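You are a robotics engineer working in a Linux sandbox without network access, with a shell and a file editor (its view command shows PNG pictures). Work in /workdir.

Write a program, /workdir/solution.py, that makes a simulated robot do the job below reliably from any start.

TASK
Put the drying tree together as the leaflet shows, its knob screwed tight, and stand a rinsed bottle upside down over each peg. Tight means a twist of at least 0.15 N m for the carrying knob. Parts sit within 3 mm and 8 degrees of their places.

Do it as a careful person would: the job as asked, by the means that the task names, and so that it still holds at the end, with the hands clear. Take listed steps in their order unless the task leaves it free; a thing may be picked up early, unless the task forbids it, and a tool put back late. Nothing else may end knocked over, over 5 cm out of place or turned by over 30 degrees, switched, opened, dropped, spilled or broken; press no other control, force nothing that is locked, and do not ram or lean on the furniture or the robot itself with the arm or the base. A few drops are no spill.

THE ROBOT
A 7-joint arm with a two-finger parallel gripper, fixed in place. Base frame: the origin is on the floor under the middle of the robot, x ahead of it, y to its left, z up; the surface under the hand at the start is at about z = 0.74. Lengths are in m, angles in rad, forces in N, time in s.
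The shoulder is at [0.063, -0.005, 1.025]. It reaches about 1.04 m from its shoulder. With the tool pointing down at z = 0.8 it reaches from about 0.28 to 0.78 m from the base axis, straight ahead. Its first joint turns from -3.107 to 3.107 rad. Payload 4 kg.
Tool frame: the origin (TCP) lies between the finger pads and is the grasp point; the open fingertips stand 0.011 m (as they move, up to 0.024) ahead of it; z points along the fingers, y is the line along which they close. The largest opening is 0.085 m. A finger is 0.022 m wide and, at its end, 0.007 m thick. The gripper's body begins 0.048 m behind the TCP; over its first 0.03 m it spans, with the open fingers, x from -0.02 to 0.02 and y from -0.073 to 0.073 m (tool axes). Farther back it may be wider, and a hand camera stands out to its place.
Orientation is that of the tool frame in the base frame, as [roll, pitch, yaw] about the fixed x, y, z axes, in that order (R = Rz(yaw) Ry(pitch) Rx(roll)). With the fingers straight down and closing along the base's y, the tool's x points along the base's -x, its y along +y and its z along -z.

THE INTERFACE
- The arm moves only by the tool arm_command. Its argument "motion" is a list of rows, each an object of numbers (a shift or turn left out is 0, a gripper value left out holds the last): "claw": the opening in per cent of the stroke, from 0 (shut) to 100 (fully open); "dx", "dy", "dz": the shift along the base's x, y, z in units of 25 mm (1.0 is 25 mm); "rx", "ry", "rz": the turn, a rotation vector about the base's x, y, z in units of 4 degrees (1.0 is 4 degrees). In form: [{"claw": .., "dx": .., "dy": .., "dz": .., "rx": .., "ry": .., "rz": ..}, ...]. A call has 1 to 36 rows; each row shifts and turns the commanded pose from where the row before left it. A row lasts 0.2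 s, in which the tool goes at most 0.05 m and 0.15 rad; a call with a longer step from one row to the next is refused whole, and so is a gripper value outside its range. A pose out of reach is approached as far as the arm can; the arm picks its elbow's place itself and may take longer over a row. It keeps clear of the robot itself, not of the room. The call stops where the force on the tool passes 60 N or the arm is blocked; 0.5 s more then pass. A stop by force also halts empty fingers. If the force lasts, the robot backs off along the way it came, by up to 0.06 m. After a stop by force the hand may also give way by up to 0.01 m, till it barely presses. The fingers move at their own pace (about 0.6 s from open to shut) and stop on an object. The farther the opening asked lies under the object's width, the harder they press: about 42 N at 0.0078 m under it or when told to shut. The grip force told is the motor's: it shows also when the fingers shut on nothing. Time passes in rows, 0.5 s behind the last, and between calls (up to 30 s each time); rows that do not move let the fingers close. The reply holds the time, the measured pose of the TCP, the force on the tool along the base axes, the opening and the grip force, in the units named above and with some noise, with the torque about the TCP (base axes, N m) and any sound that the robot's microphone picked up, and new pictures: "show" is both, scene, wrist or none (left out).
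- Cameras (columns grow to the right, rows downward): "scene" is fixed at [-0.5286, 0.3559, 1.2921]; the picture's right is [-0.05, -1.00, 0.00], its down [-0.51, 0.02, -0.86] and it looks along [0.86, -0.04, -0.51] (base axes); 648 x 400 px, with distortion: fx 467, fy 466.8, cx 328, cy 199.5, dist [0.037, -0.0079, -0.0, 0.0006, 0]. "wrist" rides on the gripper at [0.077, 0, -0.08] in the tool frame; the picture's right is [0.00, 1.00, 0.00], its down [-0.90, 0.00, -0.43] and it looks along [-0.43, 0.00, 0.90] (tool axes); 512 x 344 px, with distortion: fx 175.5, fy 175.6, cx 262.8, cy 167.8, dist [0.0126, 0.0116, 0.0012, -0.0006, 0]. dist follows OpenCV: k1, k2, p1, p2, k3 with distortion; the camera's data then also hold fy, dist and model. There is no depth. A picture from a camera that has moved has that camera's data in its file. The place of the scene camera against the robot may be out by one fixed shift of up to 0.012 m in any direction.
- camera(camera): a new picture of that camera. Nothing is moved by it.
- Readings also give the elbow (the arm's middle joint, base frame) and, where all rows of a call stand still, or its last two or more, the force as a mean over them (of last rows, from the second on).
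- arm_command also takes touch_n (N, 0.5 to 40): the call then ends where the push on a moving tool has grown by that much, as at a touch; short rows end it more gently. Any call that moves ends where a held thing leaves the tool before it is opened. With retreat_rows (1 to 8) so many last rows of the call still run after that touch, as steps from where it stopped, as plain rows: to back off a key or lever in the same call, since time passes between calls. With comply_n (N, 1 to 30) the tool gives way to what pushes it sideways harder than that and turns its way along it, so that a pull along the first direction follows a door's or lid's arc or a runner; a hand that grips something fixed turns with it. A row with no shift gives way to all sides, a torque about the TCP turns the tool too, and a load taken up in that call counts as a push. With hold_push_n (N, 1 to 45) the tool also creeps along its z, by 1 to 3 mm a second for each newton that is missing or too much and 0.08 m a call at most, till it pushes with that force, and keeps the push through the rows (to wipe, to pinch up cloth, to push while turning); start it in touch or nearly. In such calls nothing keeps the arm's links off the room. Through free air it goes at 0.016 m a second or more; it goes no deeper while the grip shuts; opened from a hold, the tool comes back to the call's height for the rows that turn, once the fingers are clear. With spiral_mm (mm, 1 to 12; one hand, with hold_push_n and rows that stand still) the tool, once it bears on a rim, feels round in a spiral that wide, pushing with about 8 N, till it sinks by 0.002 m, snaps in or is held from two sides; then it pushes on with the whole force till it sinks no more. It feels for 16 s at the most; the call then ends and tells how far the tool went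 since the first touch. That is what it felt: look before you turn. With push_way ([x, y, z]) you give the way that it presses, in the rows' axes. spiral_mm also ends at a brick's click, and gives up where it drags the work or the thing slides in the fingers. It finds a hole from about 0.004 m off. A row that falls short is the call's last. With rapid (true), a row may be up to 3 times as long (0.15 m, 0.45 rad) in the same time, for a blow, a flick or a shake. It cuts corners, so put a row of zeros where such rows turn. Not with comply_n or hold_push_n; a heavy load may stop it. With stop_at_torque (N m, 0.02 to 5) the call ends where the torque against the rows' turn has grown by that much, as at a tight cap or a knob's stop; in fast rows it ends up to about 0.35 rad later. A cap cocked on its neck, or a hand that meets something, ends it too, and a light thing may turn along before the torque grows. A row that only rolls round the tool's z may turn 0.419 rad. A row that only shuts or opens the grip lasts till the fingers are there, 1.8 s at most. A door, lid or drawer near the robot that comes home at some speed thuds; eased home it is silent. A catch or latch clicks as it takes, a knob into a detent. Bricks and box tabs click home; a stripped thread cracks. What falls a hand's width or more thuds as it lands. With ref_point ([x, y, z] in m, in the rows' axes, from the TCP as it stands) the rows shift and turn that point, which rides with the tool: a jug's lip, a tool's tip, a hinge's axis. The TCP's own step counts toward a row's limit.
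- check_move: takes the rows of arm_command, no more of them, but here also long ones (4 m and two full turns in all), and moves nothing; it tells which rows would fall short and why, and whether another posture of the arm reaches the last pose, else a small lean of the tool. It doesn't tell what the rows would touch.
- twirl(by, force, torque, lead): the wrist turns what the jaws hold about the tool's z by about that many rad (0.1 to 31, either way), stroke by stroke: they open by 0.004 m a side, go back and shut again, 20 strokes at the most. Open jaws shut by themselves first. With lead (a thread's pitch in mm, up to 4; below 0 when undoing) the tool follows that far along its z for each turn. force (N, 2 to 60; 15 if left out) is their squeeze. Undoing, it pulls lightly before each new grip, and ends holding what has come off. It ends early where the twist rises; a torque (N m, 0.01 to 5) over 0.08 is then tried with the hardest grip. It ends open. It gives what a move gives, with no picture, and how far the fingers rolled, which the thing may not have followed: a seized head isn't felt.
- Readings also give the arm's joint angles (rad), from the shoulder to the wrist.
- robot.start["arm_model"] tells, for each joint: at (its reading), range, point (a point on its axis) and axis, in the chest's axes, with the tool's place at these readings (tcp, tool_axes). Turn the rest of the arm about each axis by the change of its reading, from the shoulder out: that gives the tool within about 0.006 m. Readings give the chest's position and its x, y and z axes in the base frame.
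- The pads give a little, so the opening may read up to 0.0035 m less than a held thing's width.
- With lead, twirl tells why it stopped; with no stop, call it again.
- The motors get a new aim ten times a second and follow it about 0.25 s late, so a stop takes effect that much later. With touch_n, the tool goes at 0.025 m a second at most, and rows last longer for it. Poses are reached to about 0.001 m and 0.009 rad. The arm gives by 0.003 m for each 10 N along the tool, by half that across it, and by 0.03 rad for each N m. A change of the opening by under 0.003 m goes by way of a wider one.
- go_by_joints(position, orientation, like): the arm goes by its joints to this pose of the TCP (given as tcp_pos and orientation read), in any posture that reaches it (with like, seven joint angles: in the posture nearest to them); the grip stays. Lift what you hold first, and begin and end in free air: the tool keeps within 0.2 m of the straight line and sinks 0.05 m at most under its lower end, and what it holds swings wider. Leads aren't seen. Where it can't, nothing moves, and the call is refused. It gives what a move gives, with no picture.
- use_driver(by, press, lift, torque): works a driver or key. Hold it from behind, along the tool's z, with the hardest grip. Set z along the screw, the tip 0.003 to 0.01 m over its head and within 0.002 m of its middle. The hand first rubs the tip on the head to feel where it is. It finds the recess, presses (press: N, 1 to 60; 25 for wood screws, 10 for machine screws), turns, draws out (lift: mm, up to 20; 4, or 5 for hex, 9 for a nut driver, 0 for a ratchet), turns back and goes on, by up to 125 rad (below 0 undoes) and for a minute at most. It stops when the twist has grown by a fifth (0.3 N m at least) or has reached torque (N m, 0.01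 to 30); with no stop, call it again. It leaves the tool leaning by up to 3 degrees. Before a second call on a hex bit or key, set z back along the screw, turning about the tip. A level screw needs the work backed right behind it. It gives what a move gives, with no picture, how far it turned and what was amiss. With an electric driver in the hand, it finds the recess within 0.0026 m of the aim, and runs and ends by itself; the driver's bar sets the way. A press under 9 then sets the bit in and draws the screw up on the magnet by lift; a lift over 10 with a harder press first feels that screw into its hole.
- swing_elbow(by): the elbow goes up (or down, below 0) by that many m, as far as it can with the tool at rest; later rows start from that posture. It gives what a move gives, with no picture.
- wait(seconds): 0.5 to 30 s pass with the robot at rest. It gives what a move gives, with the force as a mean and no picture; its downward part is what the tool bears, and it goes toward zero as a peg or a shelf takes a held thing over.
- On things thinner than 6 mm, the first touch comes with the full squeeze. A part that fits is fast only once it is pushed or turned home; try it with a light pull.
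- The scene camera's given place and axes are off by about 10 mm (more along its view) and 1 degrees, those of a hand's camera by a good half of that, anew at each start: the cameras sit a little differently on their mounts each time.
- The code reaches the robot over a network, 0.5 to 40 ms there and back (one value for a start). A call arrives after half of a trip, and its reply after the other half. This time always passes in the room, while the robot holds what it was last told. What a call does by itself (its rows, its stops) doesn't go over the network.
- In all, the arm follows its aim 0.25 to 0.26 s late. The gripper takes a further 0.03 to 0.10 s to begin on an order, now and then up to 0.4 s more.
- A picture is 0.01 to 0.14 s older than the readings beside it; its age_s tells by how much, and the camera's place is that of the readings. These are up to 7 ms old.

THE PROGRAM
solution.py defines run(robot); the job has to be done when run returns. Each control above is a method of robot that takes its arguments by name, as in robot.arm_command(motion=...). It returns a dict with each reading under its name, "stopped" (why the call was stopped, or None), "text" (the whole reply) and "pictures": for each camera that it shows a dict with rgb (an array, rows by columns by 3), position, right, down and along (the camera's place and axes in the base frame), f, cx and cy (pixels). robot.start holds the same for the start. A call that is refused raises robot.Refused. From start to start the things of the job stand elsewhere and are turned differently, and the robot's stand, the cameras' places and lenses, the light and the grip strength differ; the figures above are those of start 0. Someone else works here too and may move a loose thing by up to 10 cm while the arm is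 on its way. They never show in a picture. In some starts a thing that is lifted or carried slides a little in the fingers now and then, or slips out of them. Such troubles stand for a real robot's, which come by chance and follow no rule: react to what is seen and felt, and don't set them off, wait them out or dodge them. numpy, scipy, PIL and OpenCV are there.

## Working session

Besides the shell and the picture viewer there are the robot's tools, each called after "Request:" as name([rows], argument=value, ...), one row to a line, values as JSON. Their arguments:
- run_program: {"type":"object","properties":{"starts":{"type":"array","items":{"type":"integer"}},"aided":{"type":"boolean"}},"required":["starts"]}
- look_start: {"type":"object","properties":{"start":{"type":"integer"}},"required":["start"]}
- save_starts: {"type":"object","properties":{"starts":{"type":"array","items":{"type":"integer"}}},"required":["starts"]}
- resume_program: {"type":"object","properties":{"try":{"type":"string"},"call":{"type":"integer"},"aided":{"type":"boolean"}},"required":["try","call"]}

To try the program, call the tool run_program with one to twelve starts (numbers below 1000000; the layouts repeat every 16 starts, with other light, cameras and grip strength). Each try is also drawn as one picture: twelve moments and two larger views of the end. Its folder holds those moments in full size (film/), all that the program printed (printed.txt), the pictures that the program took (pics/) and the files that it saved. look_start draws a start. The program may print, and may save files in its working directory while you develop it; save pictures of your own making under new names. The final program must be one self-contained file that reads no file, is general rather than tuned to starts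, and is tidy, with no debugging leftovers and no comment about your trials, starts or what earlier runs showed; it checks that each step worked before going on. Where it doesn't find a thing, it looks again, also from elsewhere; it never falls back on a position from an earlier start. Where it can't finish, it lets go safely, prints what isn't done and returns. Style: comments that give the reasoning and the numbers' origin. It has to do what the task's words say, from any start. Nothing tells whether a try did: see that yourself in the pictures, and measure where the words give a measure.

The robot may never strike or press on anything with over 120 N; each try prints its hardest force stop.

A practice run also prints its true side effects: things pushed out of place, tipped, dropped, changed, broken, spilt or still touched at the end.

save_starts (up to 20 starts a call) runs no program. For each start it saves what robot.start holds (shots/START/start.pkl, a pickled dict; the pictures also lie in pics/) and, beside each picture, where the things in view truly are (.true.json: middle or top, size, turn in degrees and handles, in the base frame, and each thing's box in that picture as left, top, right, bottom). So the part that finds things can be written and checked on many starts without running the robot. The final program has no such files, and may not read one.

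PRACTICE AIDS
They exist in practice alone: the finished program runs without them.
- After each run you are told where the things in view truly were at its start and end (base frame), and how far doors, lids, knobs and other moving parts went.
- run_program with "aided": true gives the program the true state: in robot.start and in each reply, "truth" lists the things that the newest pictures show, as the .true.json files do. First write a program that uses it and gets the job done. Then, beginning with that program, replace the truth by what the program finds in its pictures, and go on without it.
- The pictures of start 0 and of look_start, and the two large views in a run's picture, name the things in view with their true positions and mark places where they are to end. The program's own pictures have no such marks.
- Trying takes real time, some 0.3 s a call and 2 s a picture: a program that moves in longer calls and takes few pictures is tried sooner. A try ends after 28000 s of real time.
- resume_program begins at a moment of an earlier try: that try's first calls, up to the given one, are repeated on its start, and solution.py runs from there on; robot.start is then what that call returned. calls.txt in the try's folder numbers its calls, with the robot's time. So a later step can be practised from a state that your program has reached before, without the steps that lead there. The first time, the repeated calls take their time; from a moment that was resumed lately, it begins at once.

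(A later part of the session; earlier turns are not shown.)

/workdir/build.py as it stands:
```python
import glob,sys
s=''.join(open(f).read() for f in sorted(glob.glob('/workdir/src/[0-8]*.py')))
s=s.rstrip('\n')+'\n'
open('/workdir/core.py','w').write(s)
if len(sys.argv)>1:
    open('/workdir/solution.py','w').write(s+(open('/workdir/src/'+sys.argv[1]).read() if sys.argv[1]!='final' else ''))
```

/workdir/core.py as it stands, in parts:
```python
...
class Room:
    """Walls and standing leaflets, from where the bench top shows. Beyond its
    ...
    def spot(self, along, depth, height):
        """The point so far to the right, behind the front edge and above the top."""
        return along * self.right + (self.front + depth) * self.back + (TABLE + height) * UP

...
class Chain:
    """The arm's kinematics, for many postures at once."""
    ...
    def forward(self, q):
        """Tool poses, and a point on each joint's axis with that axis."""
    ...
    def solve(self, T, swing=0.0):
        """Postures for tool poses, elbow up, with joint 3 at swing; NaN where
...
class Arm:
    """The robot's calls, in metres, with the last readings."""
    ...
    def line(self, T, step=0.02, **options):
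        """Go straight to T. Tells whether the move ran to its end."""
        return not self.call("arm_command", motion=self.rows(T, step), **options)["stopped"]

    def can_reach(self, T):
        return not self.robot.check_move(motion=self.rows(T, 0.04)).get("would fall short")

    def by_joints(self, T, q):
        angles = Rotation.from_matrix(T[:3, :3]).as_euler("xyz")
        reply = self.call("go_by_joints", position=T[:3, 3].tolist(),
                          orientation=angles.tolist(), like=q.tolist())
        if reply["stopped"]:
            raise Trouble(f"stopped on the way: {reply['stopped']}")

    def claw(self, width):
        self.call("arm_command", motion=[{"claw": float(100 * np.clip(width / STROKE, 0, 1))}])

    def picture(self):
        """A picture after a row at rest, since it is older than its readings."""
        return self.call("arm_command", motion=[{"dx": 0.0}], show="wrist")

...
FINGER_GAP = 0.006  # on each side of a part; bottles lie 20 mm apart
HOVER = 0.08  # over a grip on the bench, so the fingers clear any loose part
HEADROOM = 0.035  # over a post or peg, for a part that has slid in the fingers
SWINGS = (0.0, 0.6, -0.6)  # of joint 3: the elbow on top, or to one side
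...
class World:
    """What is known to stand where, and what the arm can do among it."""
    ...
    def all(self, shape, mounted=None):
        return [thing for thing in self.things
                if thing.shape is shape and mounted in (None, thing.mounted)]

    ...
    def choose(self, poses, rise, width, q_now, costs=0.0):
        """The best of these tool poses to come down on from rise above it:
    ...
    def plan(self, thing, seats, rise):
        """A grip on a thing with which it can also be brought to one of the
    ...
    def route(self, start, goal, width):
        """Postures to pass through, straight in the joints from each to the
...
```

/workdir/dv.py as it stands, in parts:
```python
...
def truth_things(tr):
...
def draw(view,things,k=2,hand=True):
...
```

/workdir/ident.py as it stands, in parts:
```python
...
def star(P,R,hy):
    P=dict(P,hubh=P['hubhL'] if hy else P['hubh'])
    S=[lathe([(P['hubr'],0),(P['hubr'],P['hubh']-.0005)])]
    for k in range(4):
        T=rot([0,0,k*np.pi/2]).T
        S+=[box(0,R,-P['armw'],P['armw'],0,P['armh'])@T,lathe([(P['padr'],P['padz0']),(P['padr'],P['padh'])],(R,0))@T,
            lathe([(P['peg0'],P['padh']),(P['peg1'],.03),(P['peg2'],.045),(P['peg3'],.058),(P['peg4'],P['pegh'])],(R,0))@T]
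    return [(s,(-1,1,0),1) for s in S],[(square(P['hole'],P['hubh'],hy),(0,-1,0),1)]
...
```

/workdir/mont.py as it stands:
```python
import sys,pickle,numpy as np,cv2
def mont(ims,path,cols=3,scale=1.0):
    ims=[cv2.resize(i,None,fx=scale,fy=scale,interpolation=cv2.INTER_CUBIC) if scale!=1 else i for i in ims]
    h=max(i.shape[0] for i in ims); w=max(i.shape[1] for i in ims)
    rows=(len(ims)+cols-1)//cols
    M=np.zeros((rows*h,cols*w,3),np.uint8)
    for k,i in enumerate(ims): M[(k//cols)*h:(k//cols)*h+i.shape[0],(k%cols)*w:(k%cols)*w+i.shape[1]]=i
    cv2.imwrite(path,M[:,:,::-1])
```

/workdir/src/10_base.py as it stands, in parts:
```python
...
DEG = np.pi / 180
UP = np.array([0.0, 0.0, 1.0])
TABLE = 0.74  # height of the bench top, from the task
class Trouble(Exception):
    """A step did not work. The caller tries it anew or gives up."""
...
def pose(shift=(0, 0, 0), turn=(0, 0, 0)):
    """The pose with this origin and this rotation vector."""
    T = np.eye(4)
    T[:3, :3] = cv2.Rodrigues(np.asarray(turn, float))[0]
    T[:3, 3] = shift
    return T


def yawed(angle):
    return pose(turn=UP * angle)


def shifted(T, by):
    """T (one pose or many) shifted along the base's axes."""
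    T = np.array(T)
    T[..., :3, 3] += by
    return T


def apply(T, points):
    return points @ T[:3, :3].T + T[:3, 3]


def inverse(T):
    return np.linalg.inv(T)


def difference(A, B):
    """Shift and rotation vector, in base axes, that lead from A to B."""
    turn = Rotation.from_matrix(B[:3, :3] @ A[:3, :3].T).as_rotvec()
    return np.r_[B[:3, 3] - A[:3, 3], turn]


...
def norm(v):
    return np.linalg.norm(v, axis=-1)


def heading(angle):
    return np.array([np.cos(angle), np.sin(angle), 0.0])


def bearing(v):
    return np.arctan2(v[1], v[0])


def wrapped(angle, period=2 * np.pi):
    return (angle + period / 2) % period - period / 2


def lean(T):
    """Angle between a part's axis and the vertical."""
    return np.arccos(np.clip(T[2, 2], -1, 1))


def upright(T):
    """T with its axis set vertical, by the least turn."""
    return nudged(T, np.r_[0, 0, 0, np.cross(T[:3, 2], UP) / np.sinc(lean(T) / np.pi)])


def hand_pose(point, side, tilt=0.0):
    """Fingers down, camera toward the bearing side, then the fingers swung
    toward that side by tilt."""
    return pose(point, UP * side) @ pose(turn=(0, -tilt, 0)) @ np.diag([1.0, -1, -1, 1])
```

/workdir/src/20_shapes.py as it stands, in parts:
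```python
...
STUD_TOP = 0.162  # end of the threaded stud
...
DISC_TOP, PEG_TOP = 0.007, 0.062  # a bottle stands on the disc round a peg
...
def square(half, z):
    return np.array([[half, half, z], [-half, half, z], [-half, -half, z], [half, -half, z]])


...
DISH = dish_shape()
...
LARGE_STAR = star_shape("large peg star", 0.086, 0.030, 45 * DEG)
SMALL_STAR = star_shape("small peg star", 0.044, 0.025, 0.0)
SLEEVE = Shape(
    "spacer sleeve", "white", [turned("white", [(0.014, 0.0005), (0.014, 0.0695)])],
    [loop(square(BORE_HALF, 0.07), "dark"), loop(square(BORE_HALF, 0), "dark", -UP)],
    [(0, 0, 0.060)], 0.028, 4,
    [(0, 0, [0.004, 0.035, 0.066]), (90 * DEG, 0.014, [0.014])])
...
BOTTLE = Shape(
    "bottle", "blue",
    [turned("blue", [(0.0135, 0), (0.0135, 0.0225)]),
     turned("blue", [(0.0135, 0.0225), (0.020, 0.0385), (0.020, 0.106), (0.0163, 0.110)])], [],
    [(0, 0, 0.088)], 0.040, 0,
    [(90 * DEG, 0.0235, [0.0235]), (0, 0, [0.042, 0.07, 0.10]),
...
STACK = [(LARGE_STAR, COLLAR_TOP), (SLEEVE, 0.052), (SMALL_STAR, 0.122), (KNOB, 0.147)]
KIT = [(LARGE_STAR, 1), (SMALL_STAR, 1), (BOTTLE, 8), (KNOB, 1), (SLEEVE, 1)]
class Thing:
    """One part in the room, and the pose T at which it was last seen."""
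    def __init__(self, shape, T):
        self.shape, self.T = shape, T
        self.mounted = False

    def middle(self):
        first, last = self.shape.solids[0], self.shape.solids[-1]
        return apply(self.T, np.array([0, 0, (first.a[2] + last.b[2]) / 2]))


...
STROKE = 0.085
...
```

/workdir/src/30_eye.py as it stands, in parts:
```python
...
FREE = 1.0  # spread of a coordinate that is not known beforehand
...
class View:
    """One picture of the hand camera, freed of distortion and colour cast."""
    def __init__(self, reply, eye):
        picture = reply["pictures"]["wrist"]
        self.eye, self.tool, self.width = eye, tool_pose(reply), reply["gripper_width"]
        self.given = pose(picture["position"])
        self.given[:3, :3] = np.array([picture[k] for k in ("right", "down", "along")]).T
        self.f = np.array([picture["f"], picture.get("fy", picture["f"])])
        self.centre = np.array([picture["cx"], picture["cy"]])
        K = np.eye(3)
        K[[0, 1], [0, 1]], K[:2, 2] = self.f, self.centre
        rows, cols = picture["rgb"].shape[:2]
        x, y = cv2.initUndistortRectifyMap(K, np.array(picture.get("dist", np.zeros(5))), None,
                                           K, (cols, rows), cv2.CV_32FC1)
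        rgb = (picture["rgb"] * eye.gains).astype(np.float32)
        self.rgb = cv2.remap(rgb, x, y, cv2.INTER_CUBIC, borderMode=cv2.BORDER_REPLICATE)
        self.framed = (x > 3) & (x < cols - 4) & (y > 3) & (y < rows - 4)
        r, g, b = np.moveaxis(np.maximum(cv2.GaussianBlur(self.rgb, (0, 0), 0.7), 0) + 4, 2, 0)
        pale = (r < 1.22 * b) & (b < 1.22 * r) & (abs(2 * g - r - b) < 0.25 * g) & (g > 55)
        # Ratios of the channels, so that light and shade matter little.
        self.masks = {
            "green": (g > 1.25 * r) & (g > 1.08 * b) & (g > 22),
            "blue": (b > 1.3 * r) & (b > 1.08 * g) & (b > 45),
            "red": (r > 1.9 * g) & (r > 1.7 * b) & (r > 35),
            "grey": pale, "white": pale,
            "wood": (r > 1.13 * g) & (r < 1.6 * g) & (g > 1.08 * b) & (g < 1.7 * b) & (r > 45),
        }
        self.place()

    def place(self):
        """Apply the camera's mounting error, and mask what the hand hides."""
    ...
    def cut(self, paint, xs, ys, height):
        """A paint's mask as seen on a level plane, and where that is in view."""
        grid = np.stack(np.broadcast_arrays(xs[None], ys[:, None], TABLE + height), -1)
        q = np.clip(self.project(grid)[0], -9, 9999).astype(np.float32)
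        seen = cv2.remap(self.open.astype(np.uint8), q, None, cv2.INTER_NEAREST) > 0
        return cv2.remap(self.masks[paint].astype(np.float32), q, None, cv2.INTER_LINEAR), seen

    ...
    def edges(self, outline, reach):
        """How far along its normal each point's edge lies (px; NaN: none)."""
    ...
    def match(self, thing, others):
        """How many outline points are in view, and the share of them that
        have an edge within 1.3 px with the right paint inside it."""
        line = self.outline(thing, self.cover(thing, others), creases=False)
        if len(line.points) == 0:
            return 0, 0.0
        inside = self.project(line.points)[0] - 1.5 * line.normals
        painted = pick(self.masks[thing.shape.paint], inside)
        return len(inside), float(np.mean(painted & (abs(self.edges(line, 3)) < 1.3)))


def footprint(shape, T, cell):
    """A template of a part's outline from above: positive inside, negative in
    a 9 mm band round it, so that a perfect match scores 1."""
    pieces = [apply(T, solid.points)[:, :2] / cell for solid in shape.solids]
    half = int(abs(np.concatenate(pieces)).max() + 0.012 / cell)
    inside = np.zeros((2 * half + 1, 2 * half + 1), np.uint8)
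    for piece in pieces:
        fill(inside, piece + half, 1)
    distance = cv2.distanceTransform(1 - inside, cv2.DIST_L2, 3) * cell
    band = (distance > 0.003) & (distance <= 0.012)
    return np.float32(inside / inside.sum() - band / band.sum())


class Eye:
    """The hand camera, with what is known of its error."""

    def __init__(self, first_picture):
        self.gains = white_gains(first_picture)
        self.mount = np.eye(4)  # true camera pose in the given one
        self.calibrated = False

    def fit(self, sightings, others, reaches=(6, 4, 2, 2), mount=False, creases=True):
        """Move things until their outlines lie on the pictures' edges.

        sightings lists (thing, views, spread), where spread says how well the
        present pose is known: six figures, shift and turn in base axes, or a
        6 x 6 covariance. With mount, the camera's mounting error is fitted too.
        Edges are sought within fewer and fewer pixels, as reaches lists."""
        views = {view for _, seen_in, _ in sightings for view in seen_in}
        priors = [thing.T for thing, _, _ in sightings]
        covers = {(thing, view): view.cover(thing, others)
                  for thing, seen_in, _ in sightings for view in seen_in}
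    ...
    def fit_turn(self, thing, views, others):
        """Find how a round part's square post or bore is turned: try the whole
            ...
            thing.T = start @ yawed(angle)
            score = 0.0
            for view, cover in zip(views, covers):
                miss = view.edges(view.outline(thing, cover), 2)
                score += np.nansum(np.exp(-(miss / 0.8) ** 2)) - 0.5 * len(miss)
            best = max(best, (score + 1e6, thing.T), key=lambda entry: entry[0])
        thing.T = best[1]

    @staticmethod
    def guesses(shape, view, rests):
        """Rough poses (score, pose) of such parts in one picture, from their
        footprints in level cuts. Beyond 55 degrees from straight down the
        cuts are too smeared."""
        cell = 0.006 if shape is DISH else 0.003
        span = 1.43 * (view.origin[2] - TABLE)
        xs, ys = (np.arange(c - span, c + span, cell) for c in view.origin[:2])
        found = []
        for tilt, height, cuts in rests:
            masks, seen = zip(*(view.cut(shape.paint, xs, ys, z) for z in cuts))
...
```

```bash
cd /workdir && cat > src/70_scout.py <<'E'

# --------------------------------------------------------------------------
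# Getting about and looking round
# --------------------------------------------------------------------------

# How well a pose is known before a fit: shift x, y, z, then turn about them.
STANDING = (FREE, FREE, 1e-4, 1e-4, 1e-4, FREE)  # flat on the bench
RESTING = (FREE, FREE, 0.005, 0.1, 0.1, FREE)  # perhaps on a rim or another part
SEEN = (0.01, 0.01, 0.001, 0.015, 0.015, 0.2)  # found before; may have been nudged
SEATED = (0.0007, 0.0007, 0.0005, 0.008, 0.008, 0.04)  # within a bore's play
VIEWING = 0.28  # tool height for looking round: the fingers clear the finished tree


class Scout:
    """Moves the hand through free air, and keeps the world up to date."""

    def __init__(self, robot):
        self.arm = Arm(robot)
        self.eye = Eye(robot.start["pictures"]["wrist"]["rgb"])
        self.world = World(Chain(robot.start))
        self.things = self.world.things
        self.dish = None

    def travel(self, goal, T=None):
        """Go to a posture by a free route. T is its exact pose, if that matters."""
        chain = self.world.chain
        way = self.world.route(self.arm.q, goal, self.arm.width)
        # In legs short enough for the arm to go straight from joints to joints.
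        stops = [q for a, b in itertools.pairwise(way) if abs(b - a).max() > 1e-6
                 for q in np.linspace(a, b, 2 + int(abs(b - a)[:6].max() / 0.9))[1:]]
        for q in stops:
            exact = T is not None and q is stops[-1]
            self.arm.by_joints(T if exact else chain.forward(q[None])[0][0], q)

    def look(self):
        view = View(self.arm.picture(), self.eye)
        if self.world.held:
            self.world.held.T = view.tool @ self.world.hold
        return view

    def look_from(self, point, side, tilt=0.0):
        """A picture from about this place, or none if the hand cannot go there."""
        options = [(hand_pose(point + UP * up + self.world.room.back * back, side + turn, tilt),
                    10 * (up + abs(back)) + abs(turn))
                   for up in (0, 0.04) for back in (0, -0.05) for turn in (0, -0.4, 0.4)]
        poses, costs = map(np.array, zip(*options))
        try:
            i, q = self.world.choose(poses, 0, self.arm.width, self.arm.q, costs)
            self.travel(q, poses[i])
        except Trouble as trouble:
            if self.arm.reply["stopped"]:
                raise
            print(f"A look is left out: {trouble}")
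            return []
        return [self.look()]

    def agrees(self, thing, view, share=0.7):
        count, found = view.match(thing, self.things)
        return count >= 20 and found >= share

    def look_round(self):
        """Pictures to all sides from where the hand starts, which is known to
        be free; 0.35 m over the bench it is above all that stands there."""
        arm, chain = self.arm, self.world.chain
        views = [self.look()]
        arm.line(shifted(arm.T, UP * max(0.0, TABLE + 0.35 - arm.T[2, 3])))
        out = arm.T[:3, 3] - chain.shoulder
        point = (chain.shoulder * (1, 1, 0) + min(0.44, norm(out[:2])) * heading(bearing(out)) +
                 UP * (TABLE + 0.35))
        for turn in np.sign(arm.q[6]) * np.array([90, 0, -90]) * DEG:
            T = hand_pose(point, bearing(out) + turn, 20 * DEG * (turn == 0))
            for swing in SWINGS:
                try:
                    arm.by_joints(T, chain.solve(T[None], swing)[0])
                except Trouble:
                    if arm.reply["stopped"]:
                        raise
                else:
                    views.append(self.look())
                    break
        self.world.room = Room(views)
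        return views

    def stations(self, near):
        """Places to look from, all over the bench, the nearest to a point first."""
        room = self.world.room
        alongs = np.arange(room.ends[1] - 0.18, room.ends[0] + 0.1, -0.22)
        ahead = bearing(room.back)
        places = [(room.spot(along, depth, VIEWING), ahead + turn * DEG, tilt * DEG)
                  for along in alongs
                  for depth, turn, tilt in ((0.18, 0, 15), (0.14, 80, 0), (0.22, -80, 0))]
        return sorted(places, key=lambda place: norm(place[0][:2] - near[:2]))

    def spot_dish(self, view):
        """The dish's rough place in this picture, if it shows."""
        for score, T in self.eye.guesses(DISH, view, DISH.rests)[:1]:
            if score > 0.55:
                return T[:3, 3]
        return None

    def find_dish(self, views):
        """Find the dish and measure it from four sides. At the first time,
        that also tells how the camera sits on the hand."""
        stations = self.stations(self.arm.T[:3, 3])
        for _ in range(8):
            places = [at for at in map(self.spot_dish, views) if at is not None]
            if not places:
                views = self.look_from(*stations.pop(0))
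                continue
            self.move_tree(places[-1])
            # The post's width shows its turn. Steps of 67.5 degrees spread the
            # views evenly over its faces, so that blur does not bias it.
            ahead = bearing(places[-1] - self.world.chain.shoulder)
            height = 0.2 if len(self.all_mounted()) == 0 and not self.world.held else VIEWING
            views = []
            for turn in np.sign(self.arm.q[6]) * np.array([101, 34, -34, -101]) * DEG:
                views += self.look_from(places[-1] + UP * height, ahead + turn)
                at = self.spot_dish(views[-1]) if views else None
                if at is not None and norm(at - places[-1]) > 0.03:
                    break
            else:
                if len(views) >= 3 and self.measure_dish(views):
                    return views
            views = views[-1:]
        raise Trouble("the drip dish was not found")

    def all_mounted(self):
        return [thing for thing in self.things if thing.mounted]

    def move_tree(self, to):
        if self.dish is None:
            self.dish = Thing(DISH, pose(to))
            self.things.append(self.dish)
        by = to - self.dish.T[:3, 3]
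        for thing in [self.dish] + self.all_mounted():
            thing.T = shifted(thing.T, by)

    def measure_dish(self, views):
        eye, dish, was = self.eye, self.dish, self.dish.T
        sighting = [(dish, views, STANDING)]
        eye.fit(sighting, self.things, (14, 10, 6, 4, 3), mount=not eye.calibrated, creases=False)
        good = all(self.agrees(dish, view) for view in views)
        if good and not self.all_mounted():
            first, eye.calibrated = not eye.calibrated, True
            for view in views:
                view.place()
            eye.fit_turn(dish, views, self.things)
            eye.fit(sighting, self.things, (4, 3, 2, 2), mount=first)
        for thing in self.all_mounted():
            thing.T = shifted(thing.T, dish.T[:3, 3] - was[:3, 3])
            eye.fit([(thing, views, SEEN)], self.things)
        return good

    def missing(self):
        return [shape for shape, count in KIT if len(self.world.all(shape)) < count]

    def detect(self, views):
        """Add the missing parts that two or more of these pictures agree on.
        A print on a leaflet is flat and small, and the other kit's parts have
        other outlines, so these fail."""
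        for shape in self.missing():
            guesses = [(score, T, view) for view in views for score, T in view.guesses(shape)]
            for _, T, view in sorted(guesses, key=lambda guess: -guess[0])[:50]:
                thing = Thing(shape, T)
                if shape in self.missing() and not self.known(thing):
                    if self.confirm(thing, view, views) and not self.known(thing):
                        self.things.append(thing)

    def known(self, thing):
        return any(norm(other.middle() - thing.middle()) < 0.028
                   for other in self.world.all(thing.shape))

    def confirm(self, thing, view, views):
        shape, guess = thing.shape, thing.T
        starts = [guess]
        if 45 * DEG < lean(guess) < 135 * DEG:  # a footprint hardly tells end from end
            middle = pose(thing.middle())
            starts.append(middle @ yawed(np.pi) @ inverse(middle) @ guess)
        best = (0.0,)
        for k, thing.T in enumerate(starts):
            self.eye.fit([(thing, [view], RESTING)], self.things, (8, 5, 3), creases=False)
            if not self.agrees(thing, view, 0.5):
                continue
            seen_in = sorted(views, key=lambda v: -v.match(thing, self.things)[0])[:4]
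            self.eye.fit([(thing, seen_in, RESTING)], self.things, (8, 5, 3, 2), creases=False)
            good = [v for v in seen_in if self.agrees(thing, v)]
            if len(good) >= 2:
                best = max(best, (sum(v.match(thing, self.things)[1] for v in good), k, thing.T, good))
        if len(best) == 1:
            return False
        thing.T, good = best[2:]
        if lean(thing.T) < 5 * DEG and abs(thing.T[2, 3] - TABLE) < 0.003:
            thing.T = shifted(upright(thing.T), UP * (TABLE - thing.T[2, 3]))
            self.eye.fit([(thing, good, STANDING)], self.things, (3, 2), creases=False)
        thing.views = good
        return True

    def search(self, near, views=(), most=8):
        """Look for whatever is missing, beginning near a point."""
        views = list(views)
        for station in self.stations(near)[:most]:
            self.detect(views[-8:])
            if not self.missing():
                return
            views += self.look_from(*station)
        self.detect(views[-8:])

    def survey(self):
        """Find the bench, the dish and all the parts."""
        self.arm.claw(STROKE)
        wide = self.look_round()
        views = self.find_dish(wide)
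        for view in wide:
            view.place()
        room = self.world.room = Room(wide + views)
        middle = self.dish.T[:3, 3] @ room.right
        for along in (min(middle + 0.27, room.ends[1] - 0.18), middle - 0.17, middle - 0.36):
            views += self.look_from(room.spot(along, 0.19, VIEWING), bearing(room.back), 15 * DEG)
        self.world.room = Room(wide + views)
        self.search(self.dish.T[:3, 3], views)

    def track(self, thing, view, spread=SEEN):
        """Refit a thing in a new picture. Tells whether it is still there."""
        was = thing.T
        self.eye.fit([(thing, [view], spread)], self.things, (10, 6, 3, 2), creases=False)
        if not self.agrees(thing, view, 0.6):
            thing.T = was
        return thing.T is not was
E
cat > src/80_job.py <<'E'

# --------------------------------------------------------------------------
# The job
# --------------------------------------------------------------------------

ATTEMPTS = 8  # for each part
TWIST = 0.25  # N m; 0.15 is asked for, and the wrist's reading is noisy
LEAD = 1.25  # mm a turn, as for the M8 stud


def seat_poses(base, turns):
    """All the ways in which a part may be turned at its seat."""
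    return np.array([base @ yawed(a) for a in np.arange(0, 360, 360 // (turns or 24)) * DEG])


class Job(Scout):

    def take(self, thing, seats, rise):
        """Grip a loose part and lift it."""
        arm, world, shape = self.arm, self.world, thing.shape
        for _ in range(4):
            grip, q = world.plan(thing, seats, rise)
            planned = thing.T
            arm.claw(shape.width + 2 * FINGER_GAP)
            self.travel(q, shifted(planned @ grip, UP * HOVER))
            view = self.look()
            if not self.track(thing, view):
                self.things.remove(thing)
                raise Trouble(f"the {shape.name} is no longer where it was")
            if shape is SLEEVE and not thing.bore_seen:
                self.eye.fit_turn(thing, [view], self.things)
                self.eye.fit([(thing, [view], SEEN)], self.things, (3, 2))
                thing.bore_seen = True
                continue
            change = difference(planned, thing.T)
            if norm(change[:3]) < 0.008 and norm(change[3:]) < 8 * DEG:
                break
        else:
            raise Trouble(f"the {shape.name} does not keep still")
        T = thing.T @ grip
        if not arm.can_reach(T):
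            raise Trouble(f"the arm cannot reach the {shape.name} that way")
        arm.line(shifted(T, UP * HOVER))
        if not arm.line(T, touch_n=4):
            raise Trouble(f"the hand touched something on its way to the {shape.name}")
        arm.claw(0)
        # Closing pads centre the part between them.
        hold = inverse(arm.T) @ thing.T
        hold[1, 3] -= np.min(apply(hold, np.array(shape.grips))[:, 1] * 0) + min(
            apply(hold, np.array(shape.grips)), key=norm)[1]
        if abs(arm.width - shape.width) > 0.005:
            arm.claw(shape.width + 2 * FINGER_GAP)
            raise Trouble(f"the fingers closed to {arm.width:.3f} m, not on the {shape.name}")
        world.held, world.hold, self.origin = thing, hold, thing.T
        arm.line(shifted(arm.T, UP * HOVER), step=0.012)
        self.check_grip()

    def check_grip(self):
        """Forget the held part if the fingers have closed on nothing."""
        thing = self.world.held
        if thing and self.arm.width < 0.003:
            self.things.remove(thing)
            self.world.held = None
            raise Trouble(f"the {thing.shape.name} slipped out of the fingers")

    def see_held(self, view):
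        """Measure how the part sits in the fingers. It can slide and turn
        between the pads, and hardly in any other way."""
        thing, eye = self.world.held, self.eye
        was = thing.T

        def spread(slide, swing):
            # About the TCP in tool axes, carried over to the part's origin.
            M = np.kron(np.eye(2), view.tool[:3, :3])
            M[:3, 3:] = np.cross(view.tool[:3, :3].T, was[:3, 3] - view.tool[:3, 3]).T
            C = M @ np.diag(np.square([slide, 0.0005, slide, 0.01, swing, 0.01])) @ M.T
            spin = np.r_[np.cross(was[:3, 2], was[:3, 3] - view.tool[:3, 3]), was[:3, 2]]
            return C + 0.05 ** 2 * np.outer(spin, spin)

        eye.fit([(thing, [view], spread(0.008, 0.15))], self.things, (14, 9, 5, 3, 2), creases=False)
        change = difference(was, thing.T)
        if norm(change[:3]) < 0.003 and norm(change[3:]) < 3 * DEG:
            thing.T = was
        eye.fit([(thing, [view], spread(0.001, 0.015))], self.things, (4, 3, 2, 2))
        if not self.agrees(thing, view, 0.6):
            thing.T = was
            raise Trouble(f"the {thing.shape.name} does not show in the fingers as it should")
        self.world.hold = inverse(view.tool) @ thing.T

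    def see_tree(self, view):
        """Refit the dish and what is on it."""
        dish, was = self.dish, self.dish.T
        if view.match(dish, self.things)[0] >= 20:
            self.eye.fit([(dish, [view], (0.003, 0.003, 1e-4, 1e-4, 1e-4, 0.01))], self.things)
            if not self.agrees(dish, view, 0.6):
                dish.T = was
                self.find_dish([view])
                raise Trouble("the dish was no longer where it had been")
        for thing in self.all_mounted():
            thing.T = shifted(thing.T, dish.T[:3, 3] - was[:3, 3])
            if thing.shape.paint == "green":
                self.eye.fit([(thing, [view], SEATED)], self.things, (4, 3, 2), creases=False)

    def put(self, seat, mouth):
        """Slide the held part down a post or peg whose top is mouth above the
        seat. seat() gives that pose as the tree was last seen."""
        arm, world = self.arm, self.world
        thing = world.held
        width = thing.shape.width + 2 * FINGER_GAP
        seats = seat_poses(seat(), thing.shape.turns)
        i, q = world.choose(seats @ inverse(world.hold), mouth + HEADROOM, width, arm.q)

        def aim(height):
            return shifted(seat_poses(seat(), thing.shape.turns)[i] @ inverse(world.hold), UP * height)

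        self.travel(q, aim(mouth + HEADROOM))
        for _ in range(5):
            self.check_grip()
            view = self.look()
            self.see_held(view)
            self.see_tree(view)
            off = difference(arm.T, aim(mouth + 0.01))
            if norm(off[:2]) < 0.002 and abs(off[2]) < 0.003 and norm(off[3:]) < 2 * DEG:
                break
            arm.line(aim(mouth + 0.01), step=0.01, touch_n=3)
        else:
            raise Trouble(f"the {thing.shape.name} could not be lined up")
        # In stages, since each takes out what the one before went astray.
        for height in (mouth - 0.006, mouth - 0.013, mouth - 0.026, 0.0005):
            if height > 0 and not arm.line(aim(height), step=0.005, touch_n=3):
                break
        self.check_grip()
        left = difference(aim(0), arm.T)[2]
        if left > 0.003:
            arm.line(shifted(arm.T, UP * (mouth + 0.01 - left)), step=0.01)
            raise Trouble(f"the {thing.shape.name} caught {1000 * left:.0f} mm over its seat")
        thing.T = seat_poses(seat(), thing.shape.turns)[i]
        thing.mounted, world.held = True, None
        arm.claw(width)
        arm.line(shifted(arm.T, UP * mouth))
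        return thing

    def mount(self, shape, seat, mouth):
        """Bring a part of this shape to its seat, trying anew where that fails."""
        world = self.world
        for _ in range(ATTEMPTS):
            try:
                self.check_grip()
                if not world.held:
                    if shape in self.missing():
                        self.search(self.arm.T[:3, 3])
                    self.take_any(shape, seat_poses(seat(), shape.turns), mouth + HEADROOM)
                thing = self.put(seat, mouth)
                world.doubt = 0.0
                return thing
            except Trouble as trouble:
                print(f"Trying again: {trouble}")
                world.doubt += 0.2
        raise Trouble(f"a {shape.name} could not be put on")

    def take_any(self, shape, seats, rise):
        loose = self.world.all(shape, mounted=False)
        for thing in loose:
            try:
                self.world.plan(thing, seats, rise)
            except Trouble:
                continue
            return self.take(thing, seats, rise)
        raise Trouble(f"no {shape.name} that can be gripped was found")

    def stack(self, shape, height):
        self.mount(shape, lambda: self.dish.T @ pose(UP * height), STUD_TOP - height)

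    def hang_bottles(self, star):
        out = heading(bearing(star.T[:3, 3] - self.world.chain.shoulder))
        pegs = [pose((x, y, DISC_TOP)) for x, y, _ in star.shape.grips]
        pegs.sort(key=lambda peg: -abs(star.T[:3, :3] @ peg[:3, 3] @ out))
        for peg in pegs:
            self.mount(BOTTLE, lambda: upright(star.T @ peg), PEG_TOP - DISC_TOP)


def run(robot):
    job = Job(robot)
    job.survey()
    for shape, height in STACK[:3]:
        job.stack(shape, height)
    for shape in (LARGE_STAR, SMALL_STAR):
        job.hang_bottles(job.world.all(shape)[0])
E
python3 - <<'E'
p='/workdir/src/30_eye.py'; s=open(p).read()
s=s.replace('''        self.place()

    def place(self):''','''        self.guessed = {}
        self.place()

    def place(self):''')
s=s.replace('''        return len(inside), float(np.mean(painted & (abs(self.edges(line, 3)) < 1.3)))
''','''        return len(inside), float(np.mean(painted & (abs(self.edges(line, 3)) < 1.3)))

    def guesses(self, shape):
        """Rough poses (score, pose) of such parts, the best first."""
        if shape.name not in self.guessed:
            found = [guess for rest in shape.rests for guess in self.footprints(shape, *rest)]
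            self.guessed[shape.name] = sorted(found, key=lambda guess: -guess[0])
        return self.guessed[shape.name]

    def footprints(self, shape, tilt, height, cuts):
        """Where level cuts show the footprint of a part that rests so. Beyond
        55 degrees from straight down the cuts are too smeared."""
        cell = 0.006 if shape is DISH else 0.003
        span = 1.43 * (self.origin[2] - TABLE)
        xs, ys = (np.arange(c - span, c + span, cell) for c in self.origin[:2])
        masks, seen = zip(*(self.cut(shape.paint, xs, ys, z) for z in cuts))
        # What is not in view counts neither for nor much against.
        image = np.float32(np.where(np.all(seen, 0), np.min(masks, 0), 0.35))
        if image.max() < 0.9:
            return []
        lying = 0 < tilt < np.pi
        period = 360 if lying else 90 if shape.paint == "green" else 1
        poses, best, which = [], np.zeros_like(image), np.zeros(image.shape, int)
        for angle in np.arange(0, period, 10 if lying else 5) * DEG:
            T = yawed(angle) @ pose(UP * height, (0, tilt, 0))
            poses.append(shifted(T, -Thing(shape, T).middle() * (1, 1, 0)))
            score = cv2.filter2D(image, -1, footprint(shape, poses[-1], cell),
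                                 borderType=cv2.BORDER_REPLICATE)
            which[score > best] = len(poses) - 1
            best = np.maximum(best, score)
        tops = (best > 0.42) & (best == cv2.dilate(best, np.ones((9, 9))))
        return [(best[row, col], shifted(poses[which[row, col]], (xs[col], ys[row], TABLE)))
                for row, col in np.argwhere(tops)]
''')
s=s[:s.index('\n    @staticmethod\n    def guesses')]
open(p,'w').write(s)
p='/workdir/src/70_scout.py'; s=open(p).read()
s=s.replace("self.eye.guesses(DISH, view, DISH.rests)","view.guesses(DISH)")
open(p,'w').write(s)
p='/workdir/src/20_shapes.py'; s=open(p).read()
s=s.replace("        self.mounted = False\n","        self.mounted = False\n        self.bore_seen = False  # the sleeve's outline does not tell its turn\n")
s=s.replace('''        first, last = self.shape.solids[0], self.shape.solids[-1]
        return apply(self.T, np.array([0, 0, (first.a[2] + last.b[2]) / 2]))''','''        first, last = self.shape.solids[0], self.shape.solids[-1]
        return apply(self.T, UP * (first.a[2] + last.b[2]) / 2)''')
open(p,'w').write(s)
E
python3 build.py; cat > t3.py <<'E'
# offline survey test
from dv import *
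import json,sys
class R: pass
for s in (0,2,5,9,13,15):
    o=pickle.load(open(f'runs/008_start{s}/looks.pkl','rb')); r=R(); r.start=o[0]
    J=Job(r); V=[View(x,J.eye) for x in o]; t0=time.time()
    TT=truth_things(json.load(open(f'shots/{s}/pics/000_scene.true.json'))['things'])
    print(s,[None if a is None else int(1e3*norm(a-TT[0].T[:3,3])) for a in map(J.spot_dish,V)])
    J.move_tree(J.spot_dish(V[5])); ok=J.measure_dish(V[6:10]); [v.place() for v in V]
    print('  ',ok,difference(np.eye(4),J.eye.mount)*1e3,'%.1fs'%(time.time()-t0)); t0=time.time()
    J.detect(V[6:]); print('   missing',[m.name for m in J.missing()],'%.1fs'%(time.time()-t0))
    for t in J.things:
        u=min([u for u in TT if u.shape is t.shape],key=lambda u:norm(u.middle()-t.middle()))
        d=difference(u.T,t.T); print('    ',t.shape.name[:7],d[:3]*1e3,'ax %.1f'%(np.arccos(min(1,u.T[:3,2]@t.T[:3,2]))/DEG),'yaw %.1f'%(wrapped(d[5],np.pi/2)/DEG) if t.shape.turns else '',end=';')
    print()
E
python3 t3.py
```

```text
0 [6, 10, 5, 6, 7, 4, 6, 5, 3, 4, 0, 9]
   True [-2.36 -0.42  2.63 -4.94 -6.33 -3.57] 1.0s
   missing ['bottle'] 16.3s
     drip di [-0.07 -0.78  0.  ] ax 0.0 yaw 0.1;     large p [-0.71  0.16  0.02] ax 0.0 yaw -0.1;     small p [-0.25 -0.14  0.05] ax 0.0 yaw 0.1;     bottle [0.55 0.12 0.1 ] ax 0.7 ;     bottle [-0.54 -0.76  1.65] ax 3.7 ;     bottle [-0.07 -0.13  0.36] ax 0.6 ;     bottle [-0.38 -0.88 -0.21] ax 0.4 ;     carryin [ 0.76 -0.52  0.01] ax 0.0 ;     spacer  [ 1.21 -0.04  0.01] ax 0.0 yaw -33.0;
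2 [4, 4, 4, 2, 2, 3, 3, 2, 2, 0, 3, 1]
   True [-0.45  2.38 -4.48 -1.41 -1.22 -0.48] 1.1s
   missing ['bottle'] 16.5s
     drip di [-0.56 -0.45 -0.  ] ax 0.0 yaw 0.4;     large p [-0.31 -0.26  0.01] ax 0.0 yaw 0.1;     small p [-0.13 -0.05  0.01] ax 0.0 yaw -0.1;     bottle [-0.18 -0.65  0.26] ax 0.4 ;     bottle [ 0.2  -0.7   0.23] ax 0.5 ;     bottle [-0.08 -0.2   0.27] ax 0.3 ;     bottle [ 0.03 -0.21 -0.43] ax 0.5 ;     bottle [ 0.14 -0.35  0.51] ax 1.3 ;     bottle [-0.93 -0.24  1.1 ] ax 2.9 ;     carryin [ 0.67 -0.32  0.01] ax 0.0 ;     spacer  [-0.14 -0.26  0.01] ax 0.0 yaw 7.0;
5 [6, None, 4, None, 8, 4, 6, 3, 5, 1, 2, 5]
   True [-0.71 -1.05 -2.77 -2.08 -3.82 -1.23] 1.2s
   missing ['bottle'] 16.8s
     drip di [ 0.2  -0.04 -0.  ] ax 0.0 yaw -2.6;     large p [ 1.15  0.44 -0.03] ax 0.0 yaw 0.1;     small p [ 0.73 -1.02 -0.  ] ax 0.0 yaw -0.1;     carryin [-0.99 -0.32  0.  ] ax 0.0 ;     spacer  [-0.43 -0.37  0.01] ax 0.0 yaw 25.0;
9 [5, 4, 7, 9, 14, 7, 6, 7, 7, 8, 6, 7]
   True [ 0.16  0.58 -5.77 10.01 -1.61 -0.52] 1.2s
   missing ['bottle'] 16.9s
     drip di [-0.04 -0.1  -0.  ] ax 0.0 yaw -0.2;     large p [-1.59  0.45  0.05] ax 0.0 yaw -0.3;     small p [-1.32  0.55  0.03] ax 0.0 yaw 0.1;     bottle [ 0.08 -0.15  0.1 ] ax 0.2 ;     bottle [-1.24 -0.48 -0.5 ] ax 0.5 ;     bottle [ 0.27  0.59 -0.08] ax 0.3 ;     bottle [-1.04 -0.91 -0.09] ax 0.2 ;     bottle [0.33 0.51 0.23] ax 0.6 ;     bottle [-1.47 -0.04 -0.18] ax 0.4 ;     carryin [0.15 0.22 0.02] ax 0.0 ;     spacer  [-0.26  1.12  0.01] ax 0.0 yaw 39.0;
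13 [13, 12, 6, 7, 12, 10, 8, 9, 8, 6, 5, 8]
   True [ 5.66 -4.52 -8.2   0.43 -0.46 -1.28] 1.0s
   missing ['bottle'] 18.1s
     drip di [ 0.73 -0.57 -0.  ] ax 0.0 yaw -0.2;     large p [-0.6   1.57  0.05] ax 0.0 yaw 0.3;     small p [0.64 1.45 0.02] ax 0.0 yaw 0.6;     bottle [-1.69 -0.26 -1.23] ax 1.0 ;     bottle [ 2.01 -1.14  0.94] ax 0.3 ;     carryin [ 2.28 -2.85 -0.  ] ax 0.0 ;     spacer  [0.9  0.67 0.01] ax 0.0 yaw -8.0;
15 [8, 0, 4, 2, None, 3, 2, 7, 4, 6, 3, 11]
   True [-2.09 -4.41  3.02 -5.97 -2.88 -0.45] 0.8s
   missing ['bottle'] 13.7s
     drip di [ 0.24 -0.42  0.  ] ax 0.0 yaw 0.3;     large p [ 6.31 -2.36  0.  ] ax 0.0 yaw -1.1;     small p [ 3.34 -2.81 -0.  ] ax 0.0 yaw -0.8;     bottle [ 2.49  1.51 -1.42] ax 1.0 ;     bottle [ 3.35  1.83 -1.87] ax 1.1 ;     carryin [-9.62 -8.62 -1.89] ax 5.8 ;     spacer  [-2.66 -1.81  0.02] ax 0.0 yaw 18.0;
```

```bash
cd /workdir && cat > g.py <<'E'
from dv import *
import json
class R: pass
ims=[]
for s in (5,15):
    o=pickle.load(open(f'runs/008_start{s}/looks.pkl','rb')); r=R(); r.start=o[0]
    J=Job(r); V=[View(x,J.eye) for x in o]
    TT=truth_things(json.load(open(f'shots/{s}/pics/000_scene.true.json'))['things'])
    J.move_tree(J.spot_dish(V[5])); ok=J.measure_dish(V[6:10]); [v.place() for v in V]
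    ims+=[draw(V[k],TT) for k in (10,11)]
    for v in V[6:]: print([ '%d/%.2f'%v.match(t,[]) for t in TT], [round(float(g[0]),2) for g in v.guesses(BOTTLE)][:10])
mont(ims,'v/m1.png',2,.9)
E
python3 g.py
```

```text
['235/1.00', '189/0.94', '60/0.97', '27/0.89', '61/0.48', '66/0.20', '58/0.31', '46/0.65', '34/0.68', '0/0.00', '0/0.00', '0/0.00', '0/0.00'] [0.49, 0.47, 0.47, 0.44, 0.44, 0.44, 0.43, 0.43]
['235/1.00', '238/0.85', '46/1.00', '206/0.88', '18/0.83', '18/0.61', '21/0.67', '29/0.48', '117/0.43', '106/0.41', '36/0.47', '0/0.00', '0/0.00'] [0.9, 0.85, 0.46]
['235/1.00', '0/0.00', '29/1.00', '0/0.00', '0/0.00', '0/0.00', '62/0.18', '116/0.47', '64/0.67', '44/0.23', '46/0.02', '39/0.18', '64/0.91'] [0.95, 0.69, 0.67, 0.59, 0.57, 0.5, 0.5, 0.49, 0.48, 0.47]
['235/1.00', '0/0.00', '63/1.00', '77/0.79', '0/0.00', '0/0.00', '0/0.00', '0/0.00', '69/0.45', '72/0.31', '67/0.24', '65/0.55', '46/0.83'] [0.73, 0.53, 0.48, 0.47, 0.45, 0.45, 0.45, 0.44, 0.44]
['172/0.93', '0/0.00', '61/0.93', '76/0.68', '0/0.00', '0/0.00', '19/0.00', '61/0.34', '70/0.67', '69/0.62', '69/0.70', '71/0.56', '26/0.88'] [0.79, 0.78, 0.78, 0.76, 0.75, 0.75, 0.68, 0.59, 0.57, 0.57]
['176/0.89', '280/0.99', '67/0.88', '183/0.99', '68/0.57', '69/0.48', '69/0.55', '68/0.56', '41/0.59', '0/0.00', '0/0.00', '0/0.00', '0/0.00'] [0.77, 0.77, 0.75, 0.75, 0.69, 0.61, 0.58, 0.57, 0.53, 0.53]
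['241/1.00', '201/0.25', '56/0.12', '154/0.25', '38/0.45', '43/0.30', '49/0.35', '64/0.69', '46/0.20', '0/0.00', '0/0.00', '0/0.00', '0/0.00'] [0.65, 0.52, 0.5, 0.49, 0.45]
['240/1.00', '202/0.40', '0/0.00', '238/0.18', '0/0.00', '12/0.00', '36/0.08', '58/0.45', '106/0.42', '40/0.20', '0/0.00', '0/0.00', '0/0.00'] [0.79, 0.59, 0.5, 0.43]
['241/1.00', '0/0.00', '82/0.13', '0/0.00', '0/0.00', '64/0.59', '139/0.26', '128/0.42', '79/0.61', '91/0.38', '92/0.22', '96/0.40', '37/0.05'] [0.98, 0.88, 0.83, 0.77, 0.55, 0.5, 0.5, 0.49, 0.49, 0.48]
['241/1.00', '0/0.00', '35/0.34', '0/0.00', '0/0.00', '0/0.00', '0/0.00', '0/0.00', '76/0.45', '73/0.30', '68/0.24', '64/0.41', '39/0.05'] [0.77, 0.51, 0.5, 0.48, 0.45, 0.43, 0.42]
['176/0.52', '0/0.00', '29/1.00', '86/0.34', '0/0.00', '0/0.00', '29/0.00', '72/0.24', '71/0.59', '72/0.69', '72/0.53', '72/0.58', '42/0.24'] [0.81, 0.79, 0.79, 0.78, 0.78, 0.77, 0.77, 0.73, 0.63, 0.6]
['179/0.35', '245/0.54', '0/0.00', '197/0.50', '74/0.73', '72/0.75', '75/0.72', '73/0.68', '37/0.24', '0/0.00', '0/0.00', '0/0.00', '0/0.00'] [0.82, 0.8, 0.79, 0.77, 0.77, 0.68, 0.63, 0.59, 0.58, 0.54]
```

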